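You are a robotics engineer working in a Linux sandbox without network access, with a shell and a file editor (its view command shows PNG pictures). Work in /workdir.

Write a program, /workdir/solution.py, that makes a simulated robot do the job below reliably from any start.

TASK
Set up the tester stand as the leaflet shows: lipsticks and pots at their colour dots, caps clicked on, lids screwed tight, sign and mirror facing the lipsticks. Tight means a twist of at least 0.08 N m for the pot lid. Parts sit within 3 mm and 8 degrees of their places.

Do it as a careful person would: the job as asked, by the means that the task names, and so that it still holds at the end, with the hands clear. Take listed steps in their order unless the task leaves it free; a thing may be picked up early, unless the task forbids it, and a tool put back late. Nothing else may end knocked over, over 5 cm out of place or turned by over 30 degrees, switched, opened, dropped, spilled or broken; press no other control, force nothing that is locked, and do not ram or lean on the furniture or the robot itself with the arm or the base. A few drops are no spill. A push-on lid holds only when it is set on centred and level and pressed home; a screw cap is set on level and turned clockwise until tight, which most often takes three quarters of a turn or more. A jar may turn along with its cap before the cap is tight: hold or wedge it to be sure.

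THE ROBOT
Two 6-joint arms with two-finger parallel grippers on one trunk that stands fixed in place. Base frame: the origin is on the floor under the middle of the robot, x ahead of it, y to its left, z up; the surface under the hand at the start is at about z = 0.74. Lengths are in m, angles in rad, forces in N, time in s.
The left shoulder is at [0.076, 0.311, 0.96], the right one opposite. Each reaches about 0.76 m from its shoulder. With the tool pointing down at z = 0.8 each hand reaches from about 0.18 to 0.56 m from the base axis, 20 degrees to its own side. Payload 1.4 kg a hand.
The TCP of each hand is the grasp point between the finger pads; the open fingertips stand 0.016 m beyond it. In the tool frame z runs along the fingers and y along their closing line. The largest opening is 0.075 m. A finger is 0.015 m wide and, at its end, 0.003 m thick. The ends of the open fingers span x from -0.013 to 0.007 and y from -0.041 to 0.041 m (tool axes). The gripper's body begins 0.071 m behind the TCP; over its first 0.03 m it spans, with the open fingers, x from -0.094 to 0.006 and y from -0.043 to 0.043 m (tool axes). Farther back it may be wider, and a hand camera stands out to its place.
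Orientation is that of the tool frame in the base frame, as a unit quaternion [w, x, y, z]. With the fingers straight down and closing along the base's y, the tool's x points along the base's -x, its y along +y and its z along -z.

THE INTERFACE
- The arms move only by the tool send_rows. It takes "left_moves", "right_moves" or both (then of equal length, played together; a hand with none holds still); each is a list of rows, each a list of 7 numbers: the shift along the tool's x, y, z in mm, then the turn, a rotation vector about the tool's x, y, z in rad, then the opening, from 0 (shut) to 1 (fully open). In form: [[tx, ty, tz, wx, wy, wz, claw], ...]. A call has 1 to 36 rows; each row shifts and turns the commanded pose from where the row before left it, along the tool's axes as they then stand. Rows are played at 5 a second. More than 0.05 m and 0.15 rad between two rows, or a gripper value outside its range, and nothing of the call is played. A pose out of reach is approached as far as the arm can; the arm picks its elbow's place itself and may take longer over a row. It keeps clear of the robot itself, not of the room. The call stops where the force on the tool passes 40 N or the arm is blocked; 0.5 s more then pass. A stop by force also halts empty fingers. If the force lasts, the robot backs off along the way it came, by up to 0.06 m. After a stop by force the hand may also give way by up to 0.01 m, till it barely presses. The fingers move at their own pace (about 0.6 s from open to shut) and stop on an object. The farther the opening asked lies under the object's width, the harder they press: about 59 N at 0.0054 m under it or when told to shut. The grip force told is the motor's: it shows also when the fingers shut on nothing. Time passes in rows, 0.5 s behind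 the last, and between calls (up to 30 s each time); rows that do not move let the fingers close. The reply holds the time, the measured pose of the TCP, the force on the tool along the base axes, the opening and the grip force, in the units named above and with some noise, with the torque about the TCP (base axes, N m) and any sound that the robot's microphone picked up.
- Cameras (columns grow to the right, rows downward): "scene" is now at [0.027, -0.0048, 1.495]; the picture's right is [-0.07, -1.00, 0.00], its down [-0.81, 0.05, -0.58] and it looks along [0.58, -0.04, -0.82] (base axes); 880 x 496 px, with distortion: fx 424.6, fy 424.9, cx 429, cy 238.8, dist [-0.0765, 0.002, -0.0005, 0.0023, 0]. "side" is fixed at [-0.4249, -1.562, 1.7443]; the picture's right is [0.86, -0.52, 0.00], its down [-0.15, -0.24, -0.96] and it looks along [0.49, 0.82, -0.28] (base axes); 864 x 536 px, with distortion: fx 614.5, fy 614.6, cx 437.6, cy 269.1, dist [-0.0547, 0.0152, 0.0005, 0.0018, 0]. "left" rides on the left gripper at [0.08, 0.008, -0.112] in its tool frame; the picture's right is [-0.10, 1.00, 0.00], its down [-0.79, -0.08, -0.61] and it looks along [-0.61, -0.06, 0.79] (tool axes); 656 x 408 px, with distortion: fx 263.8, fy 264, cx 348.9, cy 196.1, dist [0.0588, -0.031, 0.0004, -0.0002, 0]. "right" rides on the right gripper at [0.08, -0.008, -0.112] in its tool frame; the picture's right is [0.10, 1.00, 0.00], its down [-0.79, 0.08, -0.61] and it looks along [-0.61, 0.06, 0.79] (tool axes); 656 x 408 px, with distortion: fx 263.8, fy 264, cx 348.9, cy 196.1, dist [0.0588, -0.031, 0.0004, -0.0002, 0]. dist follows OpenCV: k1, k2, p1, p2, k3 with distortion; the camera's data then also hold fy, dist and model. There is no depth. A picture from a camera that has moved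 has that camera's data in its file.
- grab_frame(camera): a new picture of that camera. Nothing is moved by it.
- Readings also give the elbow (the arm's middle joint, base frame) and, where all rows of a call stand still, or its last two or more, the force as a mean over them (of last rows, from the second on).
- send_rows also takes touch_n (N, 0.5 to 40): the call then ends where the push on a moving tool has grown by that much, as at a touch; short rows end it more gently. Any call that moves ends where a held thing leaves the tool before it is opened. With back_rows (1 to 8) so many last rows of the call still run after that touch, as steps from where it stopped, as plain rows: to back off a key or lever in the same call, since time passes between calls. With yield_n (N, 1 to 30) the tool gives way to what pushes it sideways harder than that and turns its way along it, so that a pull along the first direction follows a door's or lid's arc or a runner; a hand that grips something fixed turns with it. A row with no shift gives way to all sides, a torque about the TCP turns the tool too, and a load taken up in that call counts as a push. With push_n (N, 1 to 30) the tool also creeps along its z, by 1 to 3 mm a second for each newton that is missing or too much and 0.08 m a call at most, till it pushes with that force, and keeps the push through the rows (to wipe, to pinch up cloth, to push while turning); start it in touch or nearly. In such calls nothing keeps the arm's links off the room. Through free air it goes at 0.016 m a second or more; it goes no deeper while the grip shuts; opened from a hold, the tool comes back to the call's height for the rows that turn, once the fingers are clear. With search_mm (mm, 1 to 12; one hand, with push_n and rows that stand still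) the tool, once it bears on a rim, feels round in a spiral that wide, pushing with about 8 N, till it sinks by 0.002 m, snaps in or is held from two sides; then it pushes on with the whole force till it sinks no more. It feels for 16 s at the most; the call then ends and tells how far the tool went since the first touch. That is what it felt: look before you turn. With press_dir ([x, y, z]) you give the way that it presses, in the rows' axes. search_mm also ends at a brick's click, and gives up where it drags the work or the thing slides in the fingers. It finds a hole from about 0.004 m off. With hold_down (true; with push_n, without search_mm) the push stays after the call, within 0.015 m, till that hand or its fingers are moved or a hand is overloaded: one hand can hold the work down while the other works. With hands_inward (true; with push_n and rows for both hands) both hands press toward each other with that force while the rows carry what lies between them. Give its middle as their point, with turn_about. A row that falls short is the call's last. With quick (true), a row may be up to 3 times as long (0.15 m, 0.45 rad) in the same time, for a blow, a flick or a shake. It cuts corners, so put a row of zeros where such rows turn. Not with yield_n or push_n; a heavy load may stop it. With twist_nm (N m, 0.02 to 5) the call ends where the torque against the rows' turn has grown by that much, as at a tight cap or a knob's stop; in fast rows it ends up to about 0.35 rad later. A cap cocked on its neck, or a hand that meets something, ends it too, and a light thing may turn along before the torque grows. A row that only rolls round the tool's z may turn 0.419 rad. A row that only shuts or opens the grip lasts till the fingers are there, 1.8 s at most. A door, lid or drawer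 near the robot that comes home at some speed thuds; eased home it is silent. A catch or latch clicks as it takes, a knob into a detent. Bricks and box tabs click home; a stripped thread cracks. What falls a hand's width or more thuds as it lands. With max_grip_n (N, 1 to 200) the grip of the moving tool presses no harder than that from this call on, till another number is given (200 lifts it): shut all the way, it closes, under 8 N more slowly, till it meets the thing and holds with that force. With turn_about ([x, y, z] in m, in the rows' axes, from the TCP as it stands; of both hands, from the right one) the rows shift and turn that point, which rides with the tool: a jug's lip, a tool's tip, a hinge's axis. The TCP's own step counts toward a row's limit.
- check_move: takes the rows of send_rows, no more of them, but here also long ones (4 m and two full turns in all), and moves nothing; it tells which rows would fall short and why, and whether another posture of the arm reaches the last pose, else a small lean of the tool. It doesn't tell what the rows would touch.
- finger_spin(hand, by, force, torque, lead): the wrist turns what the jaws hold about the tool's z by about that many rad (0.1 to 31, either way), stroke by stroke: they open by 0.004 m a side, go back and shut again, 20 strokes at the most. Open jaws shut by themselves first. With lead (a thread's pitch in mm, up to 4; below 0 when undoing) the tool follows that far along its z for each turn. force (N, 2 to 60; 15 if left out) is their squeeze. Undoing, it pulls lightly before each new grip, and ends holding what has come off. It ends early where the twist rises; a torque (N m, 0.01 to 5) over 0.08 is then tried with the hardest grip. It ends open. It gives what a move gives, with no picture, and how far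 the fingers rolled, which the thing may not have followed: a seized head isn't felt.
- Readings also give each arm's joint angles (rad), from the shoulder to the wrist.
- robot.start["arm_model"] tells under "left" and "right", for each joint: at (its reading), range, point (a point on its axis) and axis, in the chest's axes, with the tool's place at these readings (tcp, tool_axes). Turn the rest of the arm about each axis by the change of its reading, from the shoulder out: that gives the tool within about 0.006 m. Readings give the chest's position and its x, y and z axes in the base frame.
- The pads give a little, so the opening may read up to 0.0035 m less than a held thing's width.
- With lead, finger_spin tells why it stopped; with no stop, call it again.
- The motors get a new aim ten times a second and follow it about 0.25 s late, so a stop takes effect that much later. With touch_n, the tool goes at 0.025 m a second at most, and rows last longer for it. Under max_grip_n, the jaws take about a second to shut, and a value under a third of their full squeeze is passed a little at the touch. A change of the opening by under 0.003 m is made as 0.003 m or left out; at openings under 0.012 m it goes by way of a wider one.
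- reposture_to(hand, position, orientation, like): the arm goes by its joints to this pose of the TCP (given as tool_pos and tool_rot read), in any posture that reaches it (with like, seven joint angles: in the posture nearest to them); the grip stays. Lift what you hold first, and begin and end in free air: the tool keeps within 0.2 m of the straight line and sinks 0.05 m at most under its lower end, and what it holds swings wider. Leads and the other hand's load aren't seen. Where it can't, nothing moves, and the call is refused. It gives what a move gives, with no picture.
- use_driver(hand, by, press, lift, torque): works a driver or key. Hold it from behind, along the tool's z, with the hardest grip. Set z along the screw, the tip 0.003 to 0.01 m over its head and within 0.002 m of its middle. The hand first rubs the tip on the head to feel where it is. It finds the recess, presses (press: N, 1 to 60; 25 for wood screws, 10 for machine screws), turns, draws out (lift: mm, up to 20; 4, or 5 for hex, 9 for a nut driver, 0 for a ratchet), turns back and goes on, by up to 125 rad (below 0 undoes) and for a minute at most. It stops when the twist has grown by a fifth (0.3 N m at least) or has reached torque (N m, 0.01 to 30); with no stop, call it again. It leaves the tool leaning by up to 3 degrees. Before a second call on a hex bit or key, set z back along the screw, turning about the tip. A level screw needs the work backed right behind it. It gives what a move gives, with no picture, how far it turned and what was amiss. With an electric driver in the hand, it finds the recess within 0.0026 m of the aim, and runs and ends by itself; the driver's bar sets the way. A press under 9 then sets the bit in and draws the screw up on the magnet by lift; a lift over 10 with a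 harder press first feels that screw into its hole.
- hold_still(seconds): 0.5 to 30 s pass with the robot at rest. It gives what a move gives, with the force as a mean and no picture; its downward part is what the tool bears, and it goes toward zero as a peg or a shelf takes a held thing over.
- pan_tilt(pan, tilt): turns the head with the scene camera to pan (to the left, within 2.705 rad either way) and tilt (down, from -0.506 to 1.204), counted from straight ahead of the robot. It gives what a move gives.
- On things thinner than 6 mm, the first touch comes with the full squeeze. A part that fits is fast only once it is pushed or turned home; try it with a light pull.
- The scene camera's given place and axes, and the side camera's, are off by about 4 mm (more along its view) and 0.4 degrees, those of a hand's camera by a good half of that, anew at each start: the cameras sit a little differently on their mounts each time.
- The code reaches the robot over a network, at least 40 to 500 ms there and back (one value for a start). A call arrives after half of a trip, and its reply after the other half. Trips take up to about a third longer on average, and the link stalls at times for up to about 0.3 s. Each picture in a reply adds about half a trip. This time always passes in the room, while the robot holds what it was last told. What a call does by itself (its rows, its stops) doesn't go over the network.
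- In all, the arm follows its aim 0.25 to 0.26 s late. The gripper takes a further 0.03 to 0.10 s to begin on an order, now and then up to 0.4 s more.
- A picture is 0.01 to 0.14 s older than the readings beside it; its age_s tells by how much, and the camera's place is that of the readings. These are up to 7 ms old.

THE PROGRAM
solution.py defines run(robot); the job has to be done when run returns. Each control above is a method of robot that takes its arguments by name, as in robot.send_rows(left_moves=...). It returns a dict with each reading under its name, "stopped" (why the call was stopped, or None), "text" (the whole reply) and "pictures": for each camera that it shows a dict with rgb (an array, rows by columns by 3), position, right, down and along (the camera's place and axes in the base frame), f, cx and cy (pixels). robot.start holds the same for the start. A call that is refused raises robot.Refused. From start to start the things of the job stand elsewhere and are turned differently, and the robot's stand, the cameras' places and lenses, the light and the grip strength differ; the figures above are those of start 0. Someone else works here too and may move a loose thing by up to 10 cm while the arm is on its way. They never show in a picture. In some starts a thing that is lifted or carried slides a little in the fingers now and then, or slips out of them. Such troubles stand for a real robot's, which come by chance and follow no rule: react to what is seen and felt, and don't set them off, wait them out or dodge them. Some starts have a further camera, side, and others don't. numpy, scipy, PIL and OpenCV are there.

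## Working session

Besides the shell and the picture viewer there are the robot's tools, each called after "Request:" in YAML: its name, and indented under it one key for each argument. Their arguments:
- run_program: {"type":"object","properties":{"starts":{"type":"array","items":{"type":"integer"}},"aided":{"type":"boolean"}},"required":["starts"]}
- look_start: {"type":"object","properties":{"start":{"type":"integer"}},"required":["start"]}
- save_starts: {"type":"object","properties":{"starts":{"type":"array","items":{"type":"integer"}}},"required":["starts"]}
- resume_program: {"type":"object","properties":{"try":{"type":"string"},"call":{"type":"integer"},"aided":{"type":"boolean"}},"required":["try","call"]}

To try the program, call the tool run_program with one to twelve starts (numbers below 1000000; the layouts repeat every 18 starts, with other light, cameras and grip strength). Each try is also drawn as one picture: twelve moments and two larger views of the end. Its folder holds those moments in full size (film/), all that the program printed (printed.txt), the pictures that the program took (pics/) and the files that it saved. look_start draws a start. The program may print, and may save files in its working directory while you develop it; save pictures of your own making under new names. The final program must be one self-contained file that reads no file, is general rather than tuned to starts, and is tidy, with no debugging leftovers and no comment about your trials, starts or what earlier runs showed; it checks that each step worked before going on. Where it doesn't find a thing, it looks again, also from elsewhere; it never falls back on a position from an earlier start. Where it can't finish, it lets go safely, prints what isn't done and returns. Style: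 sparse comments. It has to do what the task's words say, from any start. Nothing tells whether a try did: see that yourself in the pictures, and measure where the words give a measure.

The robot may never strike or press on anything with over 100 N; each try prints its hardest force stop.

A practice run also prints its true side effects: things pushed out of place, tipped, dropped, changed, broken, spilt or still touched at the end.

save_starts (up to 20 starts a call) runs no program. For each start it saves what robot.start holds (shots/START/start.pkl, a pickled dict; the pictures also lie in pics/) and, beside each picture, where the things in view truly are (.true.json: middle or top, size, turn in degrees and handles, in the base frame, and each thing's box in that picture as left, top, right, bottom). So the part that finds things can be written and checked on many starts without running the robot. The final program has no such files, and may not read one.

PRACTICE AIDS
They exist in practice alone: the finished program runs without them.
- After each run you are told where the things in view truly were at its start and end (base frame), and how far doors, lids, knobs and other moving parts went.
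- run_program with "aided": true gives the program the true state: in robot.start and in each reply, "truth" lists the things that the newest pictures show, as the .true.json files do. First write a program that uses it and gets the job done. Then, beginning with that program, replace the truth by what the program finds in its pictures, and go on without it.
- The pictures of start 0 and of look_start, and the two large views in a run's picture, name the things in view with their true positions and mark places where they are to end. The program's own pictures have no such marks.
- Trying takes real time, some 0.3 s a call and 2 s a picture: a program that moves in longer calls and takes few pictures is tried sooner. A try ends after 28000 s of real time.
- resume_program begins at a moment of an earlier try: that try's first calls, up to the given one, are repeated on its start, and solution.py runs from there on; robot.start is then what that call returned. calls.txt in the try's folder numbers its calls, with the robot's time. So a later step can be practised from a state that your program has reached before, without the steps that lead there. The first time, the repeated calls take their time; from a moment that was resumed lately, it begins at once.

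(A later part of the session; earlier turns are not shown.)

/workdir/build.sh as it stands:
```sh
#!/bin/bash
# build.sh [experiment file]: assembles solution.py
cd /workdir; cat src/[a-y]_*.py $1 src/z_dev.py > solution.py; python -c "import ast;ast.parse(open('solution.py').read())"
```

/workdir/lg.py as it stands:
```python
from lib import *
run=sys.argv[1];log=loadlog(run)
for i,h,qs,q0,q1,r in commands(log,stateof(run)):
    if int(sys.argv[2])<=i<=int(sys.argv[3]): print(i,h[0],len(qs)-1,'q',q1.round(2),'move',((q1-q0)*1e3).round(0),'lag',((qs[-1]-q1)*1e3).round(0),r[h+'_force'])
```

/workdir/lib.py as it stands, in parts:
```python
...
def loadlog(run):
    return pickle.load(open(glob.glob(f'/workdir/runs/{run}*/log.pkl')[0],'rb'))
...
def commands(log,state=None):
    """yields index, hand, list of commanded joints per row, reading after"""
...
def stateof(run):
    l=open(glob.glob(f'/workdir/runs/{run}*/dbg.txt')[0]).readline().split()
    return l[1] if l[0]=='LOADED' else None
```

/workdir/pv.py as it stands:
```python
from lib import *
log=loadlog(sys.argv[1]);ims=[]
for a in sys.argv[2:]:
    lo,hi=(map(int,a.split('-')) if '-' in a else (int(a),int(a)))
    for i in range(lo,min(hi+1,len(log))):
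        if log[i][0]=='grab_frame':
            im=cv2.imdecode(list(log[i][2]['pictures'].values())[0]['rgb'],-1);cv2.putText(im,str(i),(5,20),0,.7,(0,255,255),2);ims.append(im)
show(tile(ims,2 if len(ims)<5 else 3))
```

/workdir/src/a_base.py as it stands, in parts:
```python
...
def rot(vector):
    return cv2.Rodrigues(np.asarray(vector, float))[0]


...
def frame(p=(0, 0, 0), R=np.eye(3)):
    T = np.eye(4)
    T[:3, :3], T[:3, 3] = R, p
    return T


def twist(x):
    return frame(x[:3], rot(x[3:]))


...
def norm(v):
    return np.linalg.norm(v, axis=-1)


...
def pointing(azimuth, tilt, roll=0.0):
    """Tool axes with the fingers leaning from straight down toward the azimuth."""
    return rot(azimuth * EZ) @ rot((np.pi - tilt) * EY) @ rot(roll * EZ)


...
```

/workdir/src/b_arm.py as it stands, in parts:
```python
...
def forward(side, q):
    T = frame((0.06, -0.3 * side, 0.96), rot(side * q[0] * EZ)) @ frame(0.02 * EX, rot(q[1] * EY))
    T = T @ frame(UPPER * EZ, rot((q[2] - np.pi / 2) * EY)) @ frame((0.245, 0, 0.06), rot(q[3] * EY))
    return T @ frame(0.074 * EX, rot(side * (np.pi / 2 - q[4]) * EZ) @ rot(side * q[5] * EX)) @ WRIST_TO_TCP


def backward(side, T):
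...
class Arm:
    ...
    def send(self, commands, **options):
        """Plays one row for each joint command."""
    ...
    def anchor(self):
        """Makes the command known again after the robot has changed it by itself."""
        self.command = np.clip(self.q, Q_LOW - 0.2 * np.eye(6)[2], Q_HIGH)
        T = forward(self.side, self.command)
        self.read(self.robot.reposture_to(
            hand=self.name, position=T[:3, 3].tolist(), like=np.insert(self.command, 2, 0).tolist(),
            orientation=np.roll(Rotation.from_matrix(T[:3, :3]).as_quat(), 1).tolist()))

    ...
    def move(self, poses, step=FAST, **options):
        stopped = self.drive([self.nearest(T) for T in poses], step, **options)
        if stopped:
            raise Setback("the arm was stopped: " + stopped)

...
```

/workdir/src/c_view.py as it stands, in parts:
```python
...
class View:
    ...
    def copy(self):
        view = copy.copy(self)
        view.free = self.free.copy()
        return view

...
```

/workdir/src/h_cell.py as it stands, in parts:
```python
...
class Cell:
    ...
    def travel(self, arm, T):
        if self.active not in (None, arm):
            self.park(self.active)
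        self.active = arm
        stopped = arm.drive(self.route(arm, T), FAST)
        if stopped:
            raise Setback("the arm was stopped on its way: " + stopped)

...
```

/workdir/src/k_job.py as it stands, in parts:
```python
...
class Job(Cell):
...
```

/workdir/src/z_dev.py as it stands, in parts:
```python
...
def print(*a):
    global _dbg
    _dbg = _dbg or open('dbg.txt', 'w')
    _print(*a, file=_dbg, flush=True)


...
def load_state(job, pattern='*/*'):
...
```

```bash
cd /workdir; grep -E "TRIAL|=====|take|seated|Error|Setback" runs/022_start0/dbg.txt
```

```text
===== orange lipstick call 0 191.2
take orange lipstick 0.72 True lean 0.0 skew 0.0 0.033 0.023
TRIAL    hover e [ 0.6 -0.4] off [-3.7  1.7  7.2] [1.1 0.2 2.8] 1.9 219.6
TRIAL    touch e [ 0.6 -0.4] off [-1.8 -0.3 -2.7] [-0.3 -0.8  2.2] 1.92 221.3
TRIAL M4 0.25 e [ 0.6 -0.4] off [-1.9  0.3 -5.8] [-0.7 -0.5  2. ] 1.93 223.6
TRIAL    hover e [ 0.1 -0.7] off [-1.9  1.   6.5] [0.1 0.3 2.7] 1.81 228.3
TRIAL    touch e [ 0.1 -0.7] off [-1.6  0.2 -2.1] [-3.7  2.9  1.5] 1.81 229.9
TRIAL M4 0.18 e [ 0.1 -0.7] off [-1.1  0.2 -6. ] [-3.2  2.2  1.8] 1.81 232.1
TRIAL    hover e [-1.4 -0.4] off [-1.3  0.5  5.8] [-0.6 -0.5  1.7] 1.9 236.6
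TRIAL    touch e [-1.4 -0.4] off [-2.1  1.6 -2. ] [-0.9 -0.8  1.6] 1.91 238.1
TRIAL M4 0.25 e [-1.4 -0.4] off [-1.9  0.3 -6.6] [1.  0.  2.3] 1.91 240.3
TRIAL    hover e [-0.5  0.9] off [-2.1  0.7  7. ] [0.8 0.4 2.4] 1.8 244.7
TRIAL    touch e [-0.5  0.9] off [-2.1  1.2 -0.6] [0.3 0.1 3.3] 1.8 246.3
TRIAL M4 0.18 e [-0.5  0.9] off [-1.5  0.6 -7.6] [1.6 0.1 1.1] 1.81 248.6
TRIAL    hover e [ 0.6 -0.4] off [-0.6  0.6  5.2] [-0.1  0.5  2.2] 1.9 253.0
TRIAL    touch e [ 0.6 -0.4] off [-1.4 -0.  -3.3] [ 0.  -0.2  1.6] 1.91 254.4
TRIAL M4 0.25 e [ 0.6 -0.4] off [-1.5  0.7 -4.5] [ 0.3 -0.8  2.7] 1.92 256.6
TRIAL    hover e [0. 0.] off [-1.9  0.4  6.2] [ 0.3 -0.2  2.5] 1.81 261.0
TRIAL    touch e [0. 0.] off [-2.7  1.6 -1.1] [-1.7  5.6  3.3] 1.81 262.6
TRIAL M4 0.18 e [0. 0.] off [-1.6  0.7 -7. ] [-0.6  2.1  1.6] 1.8 264.8
TRIAL end e [0. 0.] off [ -0.5   0.8 -15.1] [-3.4  4.9  1.3] 1.57 267.4
seated 0.38 [   0.3   -0.3    0.6    2.8   -2.4 2101. ]
===== pink lipstick call 54 271.3
take pink lipstick 0.53 True lean 0.0 skew 0.0 0.033 0.023
TRIAL    hover e [-0.5 -0.1] off [5.7 2.5 1.9] [-1.5  1.1  1.7] 1.69 292.2
TRIAL    touch e [-0.5 -0.1] off [-4.6  0.7 -0.2] [-3.4  4.9  1.3] 1.68 293.8
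TRIAL M4 0.25 e [-0.5 -0.1] off [-3.9  0.7 -1. ] [-3.4  5.5  3.4] 1.68 296.0
TRIAL    hover e [-0.4  0.7] off [-2.2  1.   5.9] [ 0.  -0.8  2.7] 1.56 300.1
TRIAL    touch e [-0.4  0.7] off [-1.7  0.8  0.3] [-0.5 -1.2  6.5] 1.57 302.1
TRIAL M4 0.18 e [-0.4  0.7] off [-1.5  0.2  0.1] [ 0.3 -0.1  8.2] 1.57 304.3
TRIAL    hover e [-0.4  1.4] off [-0.3  0.1  5. ] [0.8 0.6 3.1] 1.66 308.6
TRIAL    touch e [-0.4  1.4] off [-0.4  0.   0.7] [-1.6  1.4  5. ] 1.68 310.0
TRIAL M4 0.25 e [-0.4  1.4] off [-0.1  0.7  0.6] [ 1.  -2.3  9.8] 1.68 312.2
TRIAL    hover e [ 0.5 -0.7] off [-3.3  0.5 15.7] [ 0.3 -0.3 10. ] 1.56 316.5
TRIAL    touch e [ 0.5 -0.7] off [-3.4  0.1 15.3] [-2.2  1.4 13.6] 1.56 318.5
TRIAL M4 0.18 e [ 0.5 -0.7] off [-3.5  1.2 16.2] [-0.9  0.9 15.6] 1.56 320.7
TRIAL    hover e [ 0.  -0.4] off [-0.9  0.4  6.1] [-2.7  5.1  1.9] 1.68 325.0
TRIAL    touch e [ 0.  -0.4] off [-0.2  0.2  1.8] [-0.3  0.1  8.2] 1.69 326.6
TRIAL M4 0.25 e [ 0.  -0.4] off [-0.2  0.3  0.6] [-1.4  1.3  9.7] 1.69 328.8
TRIAL    hover e [0. 0.] off [-1.8 -0.9  7. ] [-2.4  3.5  1.2] 1.56 333.0
TRIAL    touch e [0. 0.] off [-1.5  0.3  0.5] [1.6 0.4 7.1] 1.57 334.6
TRIAL M4 0.18 e [0. 0.] off [-1.4  0.1  0.2] [0.  2.1 8.9] 1.57 336.9
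TRIAL    hover e [0. 0.] off [-0.2  0.5  3. ] [-0.1  1.2  2. ] 1.69 340.9
TRIAL    touch e [0. 0.] off [-0.7 -0.4  1.2] [-4.1  7.   3.5] 1.69 342.3
TRIAL M4 0.25 e [0. 0.] off [-0.2  0.5  0.7] [-3.4  7.   4.5] 1.67 344.5
TRIAL    hover e [0. 0.] off [0.2 0.7 4.9] [-1.   0.2  1.3] 1.57 348.8
TRIAL    touch e [0. 0.] off [-0.9  0.9  0.5] [-3.3  7.2  3.4] 1.56 350.3
TRIAL M4 0.18 e [0. 0.] off [-1.2  0.5  0.3] [-3.1  7.   5.2] 1.56 352.5
TRIAL    hover e [0. 0.] off [0.1 0.9 3.6] [0.6 0.2 1.7] 1.68 356.7
TRIAL    touch e [0. 0.] off [0.  0.3 0.6] [0.7 1.1 8.1] 1.68 358.1
TRIAL M4 0.25 e [0. 0.] off [0.1 0.6 0.6] [-0.1  1.5  8.7] 1.68 360.4
TRIAL    hover e [0. 0.] off [ 0.1 -0.3  4. ] [ 0.8 -0.7  1.5] 1.56 364.6
TRIAL    touch e [0. 0.] off [-0.1  0.   0.8] [ 0.6 -0.2  5. ] 1.57 366.0
TRIAL M4 0.18 e [0. 0.] off [0.1 0.3 0.2] [1.9 0.4 8. ] 1.57 368.2
TRIAL    hover e [0. 0.] off [-0.1  0.4  7.8] [-0.5 -1.   1.2] 1.67 372.4
TRIAL    touch e [0. 0.] off [-0.6  0.3  1. ] [ 0.2 -0.5  6.6] 1.68 374.1
TRIAL M4 0.25 e [0. 0.] off [-0.1  0.5  0.6] [0.6 1.7 9.6] 1.68 376.3
TRIAL    hover e [0. 0.] off [-1.1  1.   5.4] [ 0.2 -0.5  2.2] 1.55 380.3
TRIAL    touch e [0. 0.] off [-0.9  0.5  0.4] [ 1.1 -1.1  6.4] 1.56 381.8
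TRIAL M4 0.18 e [0. 0.] off [-1.1  0.6  0.2] [ 0.7 -0.9  9.8] 1.56 384.0
TRIAL    hover e [0. 0.] off [-0.1  1.   5.4] [ 0.2 -0.1  1.5] 1.68 388.1
TRIAL    touch e [0. 0.] off [0.2 0.6 0.9] [ 0.5 -1.   6.4] 1.69 389.5
TRIAL M4 0.25 e [0. 0.] off [0.  0.6 0.7] [-2.   1.8  9.6] 1.69 391.7
TRIAL    hover e [0. 0.] off [-1.4 -0.   5.7] [ 0.2 -0.3  2.2] 1.56 395.7
TRIAL    touch e [0. 0.] off [-1.1  0.   0.8] [1.7 1.  6.6] 1.57 397.1
TRIAL M4 0.18 e [0. 0.] off [-0.9  0.7  0.3] [0.4 1.4 7.6] 1.57 399.4
    if not ok: raise Setback('no')
<run_path>.Setback: no
```

```bash
cd /workdir; python lg.py 022_start0 62 90; python pv.py 022_start0 64-100
```

```text
62 l 3 q [0.44 1.04 1.06 1.01 1.59 0.04] move [  0.   3. -10.  -5.  -2.   0.] lag [  6.  31. -33.   0. -16.  13.] [-7.7, 4.0, 0.5]
63 l 1 q [0.44 1.04 1.06 1.01 1.58 0.04] move [-0.  0. -2. -4. -2. -0.] lag [  6.  31. -31.   4. -14.  13.] [-7.5, 4.3, 0.8]
64 l 4 q [0.44 1.02 1.05 1.04 1.58 0.04] move [  2. -23. -14.  37.   0.  -0.] lag [  5. -28. -45.  34. -14.  13.] [0.1, 1.2, -3.3]
66 l 16 q [1.01 0.66 1.61 0.65 1.58 0.11] move [ 571. -362.  562. -396.   -2.   60.] lag [-3. 31. -4. -8. 12. 13.] [0.3, 0.1, 1.5]
68 l 3 q [1.01 0.62 1.67 0.58 1.58 0.1 ] move [ -4. -43.  58. -72.  -3.  -4.] lag [-14. -24.  -2. -13. -15. -16.] [3.0, -4.6, -0.7]
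69 l 5 q [1.01 0.64 1.69 0.55 1.58 0.1 ] move [ -3.  25.  19. -26.  -2.   0.] lag [-10.  29.  -8. -16. -12. -16.] [-1.5, 1.1, 1.7]
70 l 5 q [1.01 0.65 1.68 0.52 1.59 0.1 ] move [ -0.  12.  -9. -33.  11.  -3.] lag [-10.  30. -28. -19.   6. -13.] [-3.4, 4.9, 1.3]
71 l 8 q [1.01 0.65 1.68 0.52 1.59 0.1 ] move [-0.  1.  0.  1.  0. -0.] lag [ -9.  39. -22. -22.   6. -12.] [-3.4, 5.5, 3.4]
73 l 3 q [1.   0.63 1.66 0.55 1.59 0.1 ] move [ -2. -23. -16.  32.   1.  -0.] lag [ -7. -21. -31.  25.   4. -12.] [0.9, -1.3, -2.5]
74 l 3 q [1.01 0.69 1.55 0.68 1.58 0.11] move [   6.   56. -115.  134.   -5.    7.] lag [  3.  28. -40.  37. -17.  17.] [-3.9, 6.8, -0.9]
75 l 4 q [1.   0.7  1.56 0.67 1.58 0.1 ] move [ -4.  16.   9. -17.   0.  -0.] lag [ -7.  27.   4. -15. -17. -17.] [0.0, -0.8, 2.7]
76 l 4 q [1.01 0.71 1.57 0.65 1.59 0.1 ] move [  6.   8.  10. -19.   2.  -4.] lag [  2.  32.   6. -26. -19. -13.] [-0.5, -1.2, 6.5]
77 l 8 q [1.01 0.71 1.57 0.65 1.59 0.1 ] move [ 1.  0.  0.  0.  0. -2.] lag [  1.  41.  12. -27. -19. -11.] [0.3, -0.1, 8.2]
79 l 3 q [1.01 0.69 1.56 0.67 1.58 0.1 ] move [ -2. -19.  -4.  21.  -0.   0.] lag [  3. -22. -42.  31. -19. -11.] [0.4, 1.6, -3.4]
80 l 3 q [1.01 0.62 1.66 0.58 1.58 0.11] move [ -4. -75.  98. -92.  -2.  11.] lag [ -4. -25.   3. -21. -18.  14.] [2.7, -5.2, -1.5]
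81 l 5 q [1.01 0.65 1.66 0.56 1.59 0.1 ] move [  6.  28.   5. -21.   2.  -5.] lag [  4.  19.  11. -29. -20. -15.] [0.8, 0.6, 3.1]
82 l 4 q [1.01 0.65 1.68 0.53 1.59 0.1 ] move [ -5.   2.  17. -26.  -0.  -2.] lag [ -5.  28.  10. -40. -20. -13.] [-1.6, 1.4, 5.0]
83 l 8 q [1.01 0.65 1.68 0.53 1.59 0.1 ] move [ 2. -1.  2. -2.  0. -0.] lag [ -7.  38.  15. -40. -20. -13.] [1.0, -2.3, 9.8]
85 l 3 q [1.01 0.63 1.68 0.55 1.58 0.1 ] move [ -1. -12.  -7.  18.  -0.  -4.] lag [ -5. -29. -38.  34. -20.  -9.] [-0.6, 0.7, -3.3]
86 l 3 q [1.   0.67 1.56 0.68 1.58 0.1 ] move [  -3.   39. -120.  134.   -4.    4.] lag [ -8.  31. -47.  40. -18.  17.] [-2.3, 4.4, 0.3]
87 l 5 q [1.01 0.68 1.56 0.67 1.58 0.1 ] move [  1.   1.   7. -11.  -0.   0.] lag [ -9.  45.   4. -28. -18. -17.] [0.3, -0.3, 10.0]
88 l 7 q [1.   0.68 1.56 0.67 1.58 0.1 ] move [-1.  0.  1. -2. -1. -5.] lag [ -8.  69.  15. -59. -16. -12.] [-2.2, 1.4, 13.6]
89 l 8 q [1.   0.68 1.56 0.67 1.58 0.1 ] move [-0.  1. -0. -1. -2. -2.] lag [ -7.  77.  22. -60. -14. -10.] [-0.9, 0.9, 15.6]
```

View /workdir/v/a.png

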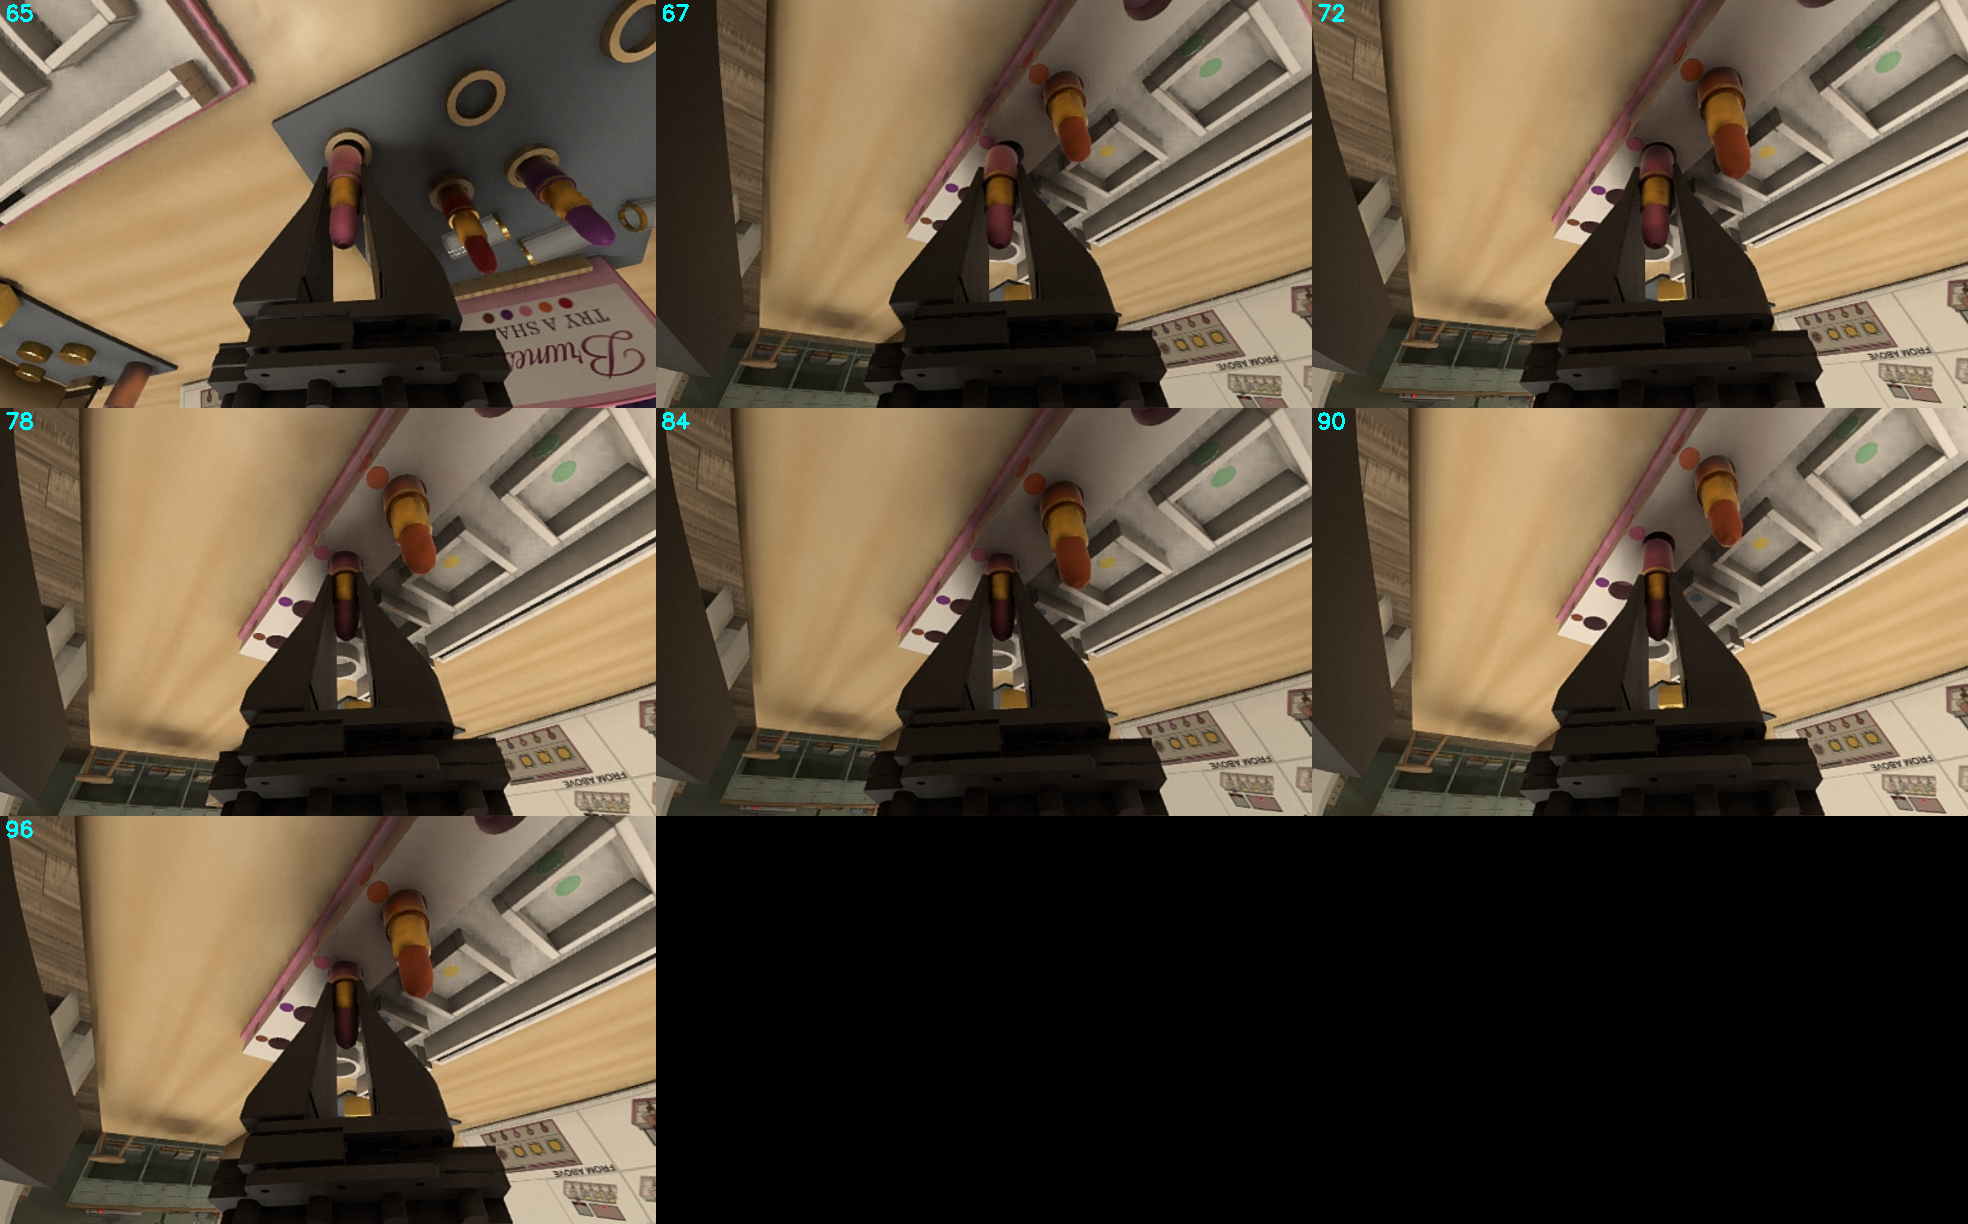

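```bash
cd /workdir; cat > t.py <<'E'
from lib import *
for run in ['019_start0','020_start0','022_start0']:
    log=loadlog(run);G={}
    for i,h,qs,q0,q1,r in commands(log,stateof(run)):
        if r['stopped'] or h!='left' or norm(q1-q0)>.25 or abs(r['left_force'][2])>3.5: continue
        key=(i//40,round(q1[0]/.08))
        for j in (1,2,3):
            if abs(q1[j]-q0[j])>.012: G.setdefault(key,{}).setdefault((j,np.sign(q1[j]-q0[j])),[]).append((qs[-1]-q1)[j]*1e3)
    for key,g in G.items():
        if len(g)==6 and sum(map(len,g.values()))>15: print(run,key,' | '.join('%4.0f %4.0f'%(np.median(g[j,-1]),np.median(g[j,1])) for j in (1,2,3)),sum(map(len,g.values())))
E
python t.py
```

```text
019_start0 (0, 11)  -21   23 |  -23    8 |  -10   17 23
019_start0 (2, 12)  -34   21 |  -15   12 |  -12   15 30
019_start0 (3, 13)  -34   22 |  -20   21 |   -4   19 16
019_start0 (5, 13)  -38   23 |  -17   14 |  -12   17 21
020_start0 (1, 12)  -33   22 |   -2   28 |  -32   -2 17
022_start0 (0, 12)  -28   26 |  -27    3 |  -13   26 52
022_start0 (1, 12)  -24   28 |  -34   -3 |   -9   25 17
022_start0 (1, 13)  -22   29 |  -36   -5 |  -15   31 18
022_start0 (2, 13)  -26   31 |  -47   -3 |  -18   34 44
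022_start0 (3, 13)  -25   25 |  -26    2 |  -23   22 39
```

```bash
cd /workdir; sed -n 105,112p runs/022_start0/calls.txt | cut -c1-400; python - <<'E'
from lib import *
log=loadlog('022_start0');print(log[69][2]['text']);print(log[69][1])
E
cat > exp/e10.py <<'E'
def both(arm,tag):
    c=arm.command.copy();L=[]
    for s in (1,-1):
        d=s*np.array([.05,.08,.08,-.08,.05,.05])
        arm.send([c+(-d)*.5,c-d,c-d]+[c-d+d*t for t in np.linspace(0,1,6)]);L.append((arm.command-arm.q)*1e3)
    print(tag,'mid',((L[0]+L[1])/2).round(0),'half',((L[0]-L[1])/2).round(0),'xyz',((forward(arm.side,c)-forward(arm.side,c-(L[0]+L[1])/2e3))[:3,3]*1e3).round(1),'q',c.round(2))
def run(robot):
    job = Job(robot)
    load_state(job)
    arm=job.arms['left']
    T=frame((.29,-.05,.88),pointing(-1,0.1))
    job.travel(arm,T)
    both(arm,'start');both(arm,'start')
    for k in range(4):
        for i in range(5):
            arm.move([T@twist(np.array([0,0,.01,0,.25,0])),T@twist(np.array([0.005,0,.02,0,0.1,0])),T],0.004)
        both(arm,'cycles')
    for k in range(2):
        for i in range(3):
            arm.move([frame((.5,.2,.88),pointing(0,0.1,1)),T])
        both(arm,'far')
    arm.anchor();both(arm,'anchored');both(arm,'anchored')
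E
./build.sh exp/e10.py
```

```text
105 216.8 s send_rows
106 216.9 s grab_frame
107 218.2 s send_rows
108 219.6 s send_rows
109 221.3 s send_rows
110 223.6 s send_rows
111 223.7 s grab_frame
112 225.4 s send_rows
clock: 292.2
left_tool_pos: [0.2805, -0.0546, 0.8038]
left_tool_rot: [0.114, 0.432, 0.892, -0.067]
left_force: [-1.5, 1.1, 1.7]
left_wrist_torque: [0.11, -0.01, 0.06]
left_gripper_width: 0.0176
left_gripper_force: 35.0
left_joint angles: [1.005, 0.641, 0.0, 1.686, 0.55, 1.576, 0.101]
left_elbow: [0.1549, 0.1502, 1.1721]
right_tool_pos: [0.2447, -0.5061, 0.968]
right_tool_rot: [0.01, 0.4, 0.917, -0.014]
right_force: [-0.9, 1.3, -0.1]
right_wrist_torque: [0.02, -0.06, 0.02]
right_gripper_width: 0.0456
right_gripper_force: 0.0
right_joint angles: [-0.829, 0.159, 0.0, 1.696, 1.257, 1.588, -0.007]
right_elbow: [0.1021, -0.345, 1.221]
left joints allow a turn about the tool's z of: [2.094, -1.92]
chest position: [-0.0002, 0.0001, 0.9599]
chest axes: [[1.0, 0.0, 0.0], [0.0, 1.0, 0.0], [0.0, 0.0, 1.0]]
head pan, tilt: [-0.082, 1.0]
{'left_moves': [[20.156090978641682, -0.7007937533939634, 19.913550677093884, -0.0045057935825854175, 0.07224447850394977, 0.003677667719912371, 0.0], [-0.5502213618120422, 0.7739347175464983, 3.0930824899205733, -0.00016946550740363865, -0.0037083853419513646, -0.0013940948426884744, 0.0], [-0.516946580014388, 0.7790665091661764, 3.0858545372288715, -0.0001774261676377685, -0.003708822746517783, -0.0013925018734145486, 0.0], [-0.34103611780256227, 0.5482281491671903, 2.1557967504202136, -0.00012893156637789157, -0.00259643326255961, -0.0009737896909819666, 0.0], [-0.14057401583433826, 0.23563312484106702, 0.9228495519599811, -5.644902964492158e-05, -0.0011128214090174947, -0.00041709352781824674, 0.0]]}
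```

Request:
resume_program:
  try: "011_start0"
  call: 93

```text
start 0: the program ran to its end; ended at 386 s after 49 calls; force stops 0; side effects: none; picture: runs/023_start0/film.png
truly, at the start (base frame, m): tester stand middle [0.519, -0.083, 0.76], turned -86.0 degrees; tester lipstick middle [0.53, 0.165, 0.78], turned -90.0 degrees; tester lipstick middle [0.346, 0.301, 0.774], turned 80.0 degrees; tester lipstick middle [0.47, 0.115, 0.78], turned -90.0 degrees; tester lipstick middle [0.53, 0.215, 0.78], turned -90.0 degrees; tester lipstick middle [0.369, 0.204, 0.774], turned 170.0 degrees; cream pot middle [0.491, -0.428, 0.764], turned 50.0 degrees; cream pot middle [0.461, -0.271, 0.764], turned 135.0 degrees; cream pot middle [0.475, -0.37, 0.764], turned -90.0 degrees; swab cup middle [0.65, -0.292, 0.78], turned -179.0 degrees; tester sign middle [0.655, 0.19, 0.796], turned -90.0 degrees; tester mirror middle [0.655, -0.415, 0.796], turned -90.0 degrees; lipstick cap middle [0.602, 0.295, 0.756], turned 79.0 degrees; lipstick cap middle [0.6, 0.223, 0.756], turned 100.0 degrees; lipstick cap middle [0.568, 0.17, 0.756], turned -78.0 degrees; lipstick cap middle [0.576, 0.113, 0.756], turned -125.0 degrees
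truly, at the end (base frame, m): tester stand middle [0.339, -0.055, 0.76], turned -89.0 degrees; tester lipstick middle [0.53, 0.165, 0.78], turned -90.0 degrees; tester lipstick middle [0.346, 0.301, 0.774], turned 80.0 degrees; tester lipstick middle [0.47, 0.115, 0.78], turned -90.0 degrees; tester lipstick middle [0.53, 0.215, 0.78], turned -90.0 degrees; tester lipstick middle [0.369, 0.204, 0.774], turned 170.0 degrees; cream pot middle [0.491, -0.428, 0.764], turned 50.0 degrees; cream pot middle [0.461, -0.271, 0.764], turned 135.0 degrees; cream pot middle [0.475, -0.37, 0.764], turned -90.0 degrees; swab cup middle [0.65, -0.292, 0.78], turned -179.0 degrees; tester sign middle [0.655, 0.19, 0.796], turned -90.0 degrees; tester mirror middle [0.655, -0.415, 0.796], turned -90.0 degrees; lipstick cap middle [0.602, 0.295, 0.756], turned 79.0 degrees; lipstick cap middle [0.6, 0.223, 0.756], turned 100.0 degrees; lipstick cap middle [0.568, 0.17, 0.756], turned -78.0 degrees; lipstick cap middle [0.576, 0.113, 0.756], turned -125.0 degrees
```

```bash
cd /workdir; cat runs/023_start0/dbg.txt
```

```text
LOADED /workdir/runs/011_start0/ready.state 0.020986057814182613
start mid [ -1.  -0. -14.   5.  -2.  -0.] half [ 11.  28.  17. -23.  21.  19.] xyz [ 1.3 -2.3  3.6] q [ 1.01  0.71  1.24  1.03  1.56 -0.02]
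start mid [-3. -1. -8.  1. -3.  0.] half [  9.  31.  11. -16.  21.  20.] xyz [ 1.7 -1.3  2.3] q [ 1.01  0.71  1.24  1.03  1.56 -0.02]
cycles mid [  2.  -1. -12.   6.  -2.   3.] half [  6.  30.  11. -16.  16.  15.] xyz [ 0.2 -2.4  3.3] q [ 0.99  0.64  1.3   1.03  1.56 -0.02]
cycles mid [-3. -6. -4.  1. -7.  3.] half [  6.  25.  21. -23.  20.  16.] xyz [ 0.6 -1.   3.3] q [ 0.99  0.65  1.29  1.04  1.56 -0.02]
cycles mid [-3. -9. -3.  3. -8.  2.] half [  5.  26.  11. -15.  20.  17.] xyz [ 0.3 -0.5  4.2] q [ 0.99  0.64  1.29  1.04  1.56 -0.02]
cycles mid [-10.   2. -22.  14. -13.  -4.] half [  7.  29.  12. -19.  19.  18.] xyz [ 3.6 -0.9  4.8] q [ 0.99  0.64  1.28  1.04  1.56 -0.02]
far mid [ -6.  -3. -18.  13. -11.  -2.] half [  4.  27.  17. -22.  17.  17.] xyz [ 1.6 -1.2  5.6] q [ 1.01  0.65  1.28  1.05  1.56 -0.02]
far mid [ -5.  -8.  -9.   9. -10.  -3.] half [  6.  27.  13. -17.  18.  16.] xyz [ 0.9 -0.5  5.5] q [ 1.01  0.65  1.28  1.05  1.56 -0.02]
anchored mid [-2. -4. -6.  3. -1. -3.] half [  8.  30.  10. -18.  19.  16.] xyz [ 1.5 -0.8  3.3] q [ 1.02  0.68  1.3   1.02  1.59 -0.  ]
anchored mid [ 1. -5. -1.  0. -1.  2.] half [  9.  23.  19. -21.  19.  19.] xyz [-0.2 -1.   2.5] q [ 1.02  0.68  1.3   1.02  1.59 -0.  ]
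cpu 2 calls 50
```

```bash
cd /workdir; cat > t.py <<'E'
from lib import *
st=pickle.load(open('runs/011_start0/ready.state','rb'))
def comp(T,row,mode):
    t=np.array(row[:3]);w=np.array(row[3:6])
    if mode[0]=='r': t=t.round(mode[1]);w=w.round(mode[2])
    if mode[0]=='f32': t=np.float32(t);w=np.float32(w)
    return T@frame(t*1e-3,rot(w))
for run,calls in (('023_start0',(10,17,24,31,41)),('022_start0',(40,80,110,140)),('020_start0',(30,60,90,150))):
    log=loadlog(run)
    for mode in (('r',0,3),('r',1,3),('r',2,3),('r',1,4),('r',0,4)):
        T=T0=forward(-1,st['arms']['left']['command']);out=[]
        for i,(n,k,r) in enumerate(log):
            for row in k.get('left_moves',[]): T=comp(T,row,mode);T0=comp(T0,row,('x',))
            if i in calls:
                a,b=backward(-1,T0),backward(-1,T);out.append(str(((a-b)*1e3).round().astype(int).tolist()) if b is not None else None)
        print(run,mode,*out)
E
python t.py
```

```text
023_start0 ('r', 0, 3) [-5, -20, 7, 24, 12, 5] [6, -56, 46, 18, 29, 32] [17, -83, 51, 43, 49, 50] [18, -101, 45, 72, 69, 47] [31, -102, 40, 84, 77, 66]
023_start0 ('r', 1, 3) [4, 17, -29, 24, 14, 13] [9, 15, -30, 23, 29, 35] [14, 16, -35, 29, 49, 48] [20, 23, -50, 43, 69, 48] [21, 31, -62, 53, 75, 57]
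023_start0 ('r', 2, 3) [2, 20, -34, 26, 14, 11] [6, 16, -28, 20, 29, 32] [12, 18, -32, 24, 48, 46] [21, 25, -43, 34, 70, 50] [22, 36, -60, 46, 75, 58]
023_start0 ('r', 1, 4) [2, -2, 4, -1, 0, 2] [3, 1, -6, 6, 0, 3] [1, 1, -9, 11, -1, 1] [-2, 1, -11, 14, -2, -2] [-2, 0, -9, 14, -3, -1]
023_start0 ('r', 0, 4) [-6, -39, 41, -2, -1, -6] [1, -70, 72, 1, 0, 1] [6, -98, 78, 23, 0, 6] [0, -123, 86, 40, -2, 1] [12, -132, 94, 42, 0, 14]
022_start0 ('r', 0, 3) [0, 23, -41, 20, 6, 13] [9, 26, -75, 60, 7, 18] [11, 43, -114, 86, -2, 18] [26, 41, -116, 93, 4, 30]
022_start0 ('r', 1, 3) [-8, 10, -22, 13, 4, 5] [-10, 21, -40, 31, 1, 0] [-12, 26, -49, 38, -7, -5] [-15, 25, -46, 39, -10, -8]
022_start0 ('r', 2, 3) [-7, 10, -17, 9, 4, 5] [-9, 18, -31, 24, 1, 0] [-12, 23, -39, 32, -7, -5] [-12, 23, -40, 34, -9, -6]
022_start0 ('r', 1, 4) [-1, 1, -6, 5, 0, -1] [-1, 4, -11, 8, 0, -1] [0, 5, -11, 8, 0, 0] [-2, 4, -9, 8, -1, -1]
022_start0 ('r', 0, 4) [7, 14, -25, 13, 2, 7] [18, 10, -47, 38, 6, 17] [23, 23, -78, 57, 4, 23] [38, 21, -81, 62, 13, 36]
020_start0 ('r', 0, 3) [61, 18, 6, -16, 45, 47] [70, -76, 91, -18, 26, 62] [69, 35, -64, 50, 28, 43] [88, 108, -188, 116, 39, 39]
020_start0 ('r', 1, 3) [10, 0, -6, 12, 15, 5] [14, -12, -7, 18, 22, 6] [18, 22, -30, 32, 26, -8] [27, 47, -66, 59, 32, -22]
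020_start0 ('r', 2, 3) [9, 3, -7, 10, 15, 4] [14, -12, -8, 19, 22, 6] [15, 21, -30, 32, 26, -11] [24, 47, -68, 60, 32, -25]
020_start0 ('r', 1, 4) [1, -3, 2, 0, 1, 1] [-1, -1, 3, -2, 0, 0] [3, 0, 2, -3, 0, 3] [4, -4, 8, -7, 1, 4]
020_start0 ('r', 0, 4) [52, 16, 12, -27, 29, 43] [57, -64, 100, -36, 4, 57] [54, 16, -35, 18, 1, 54] [65, 64, -125, 57, 5, 65]
```

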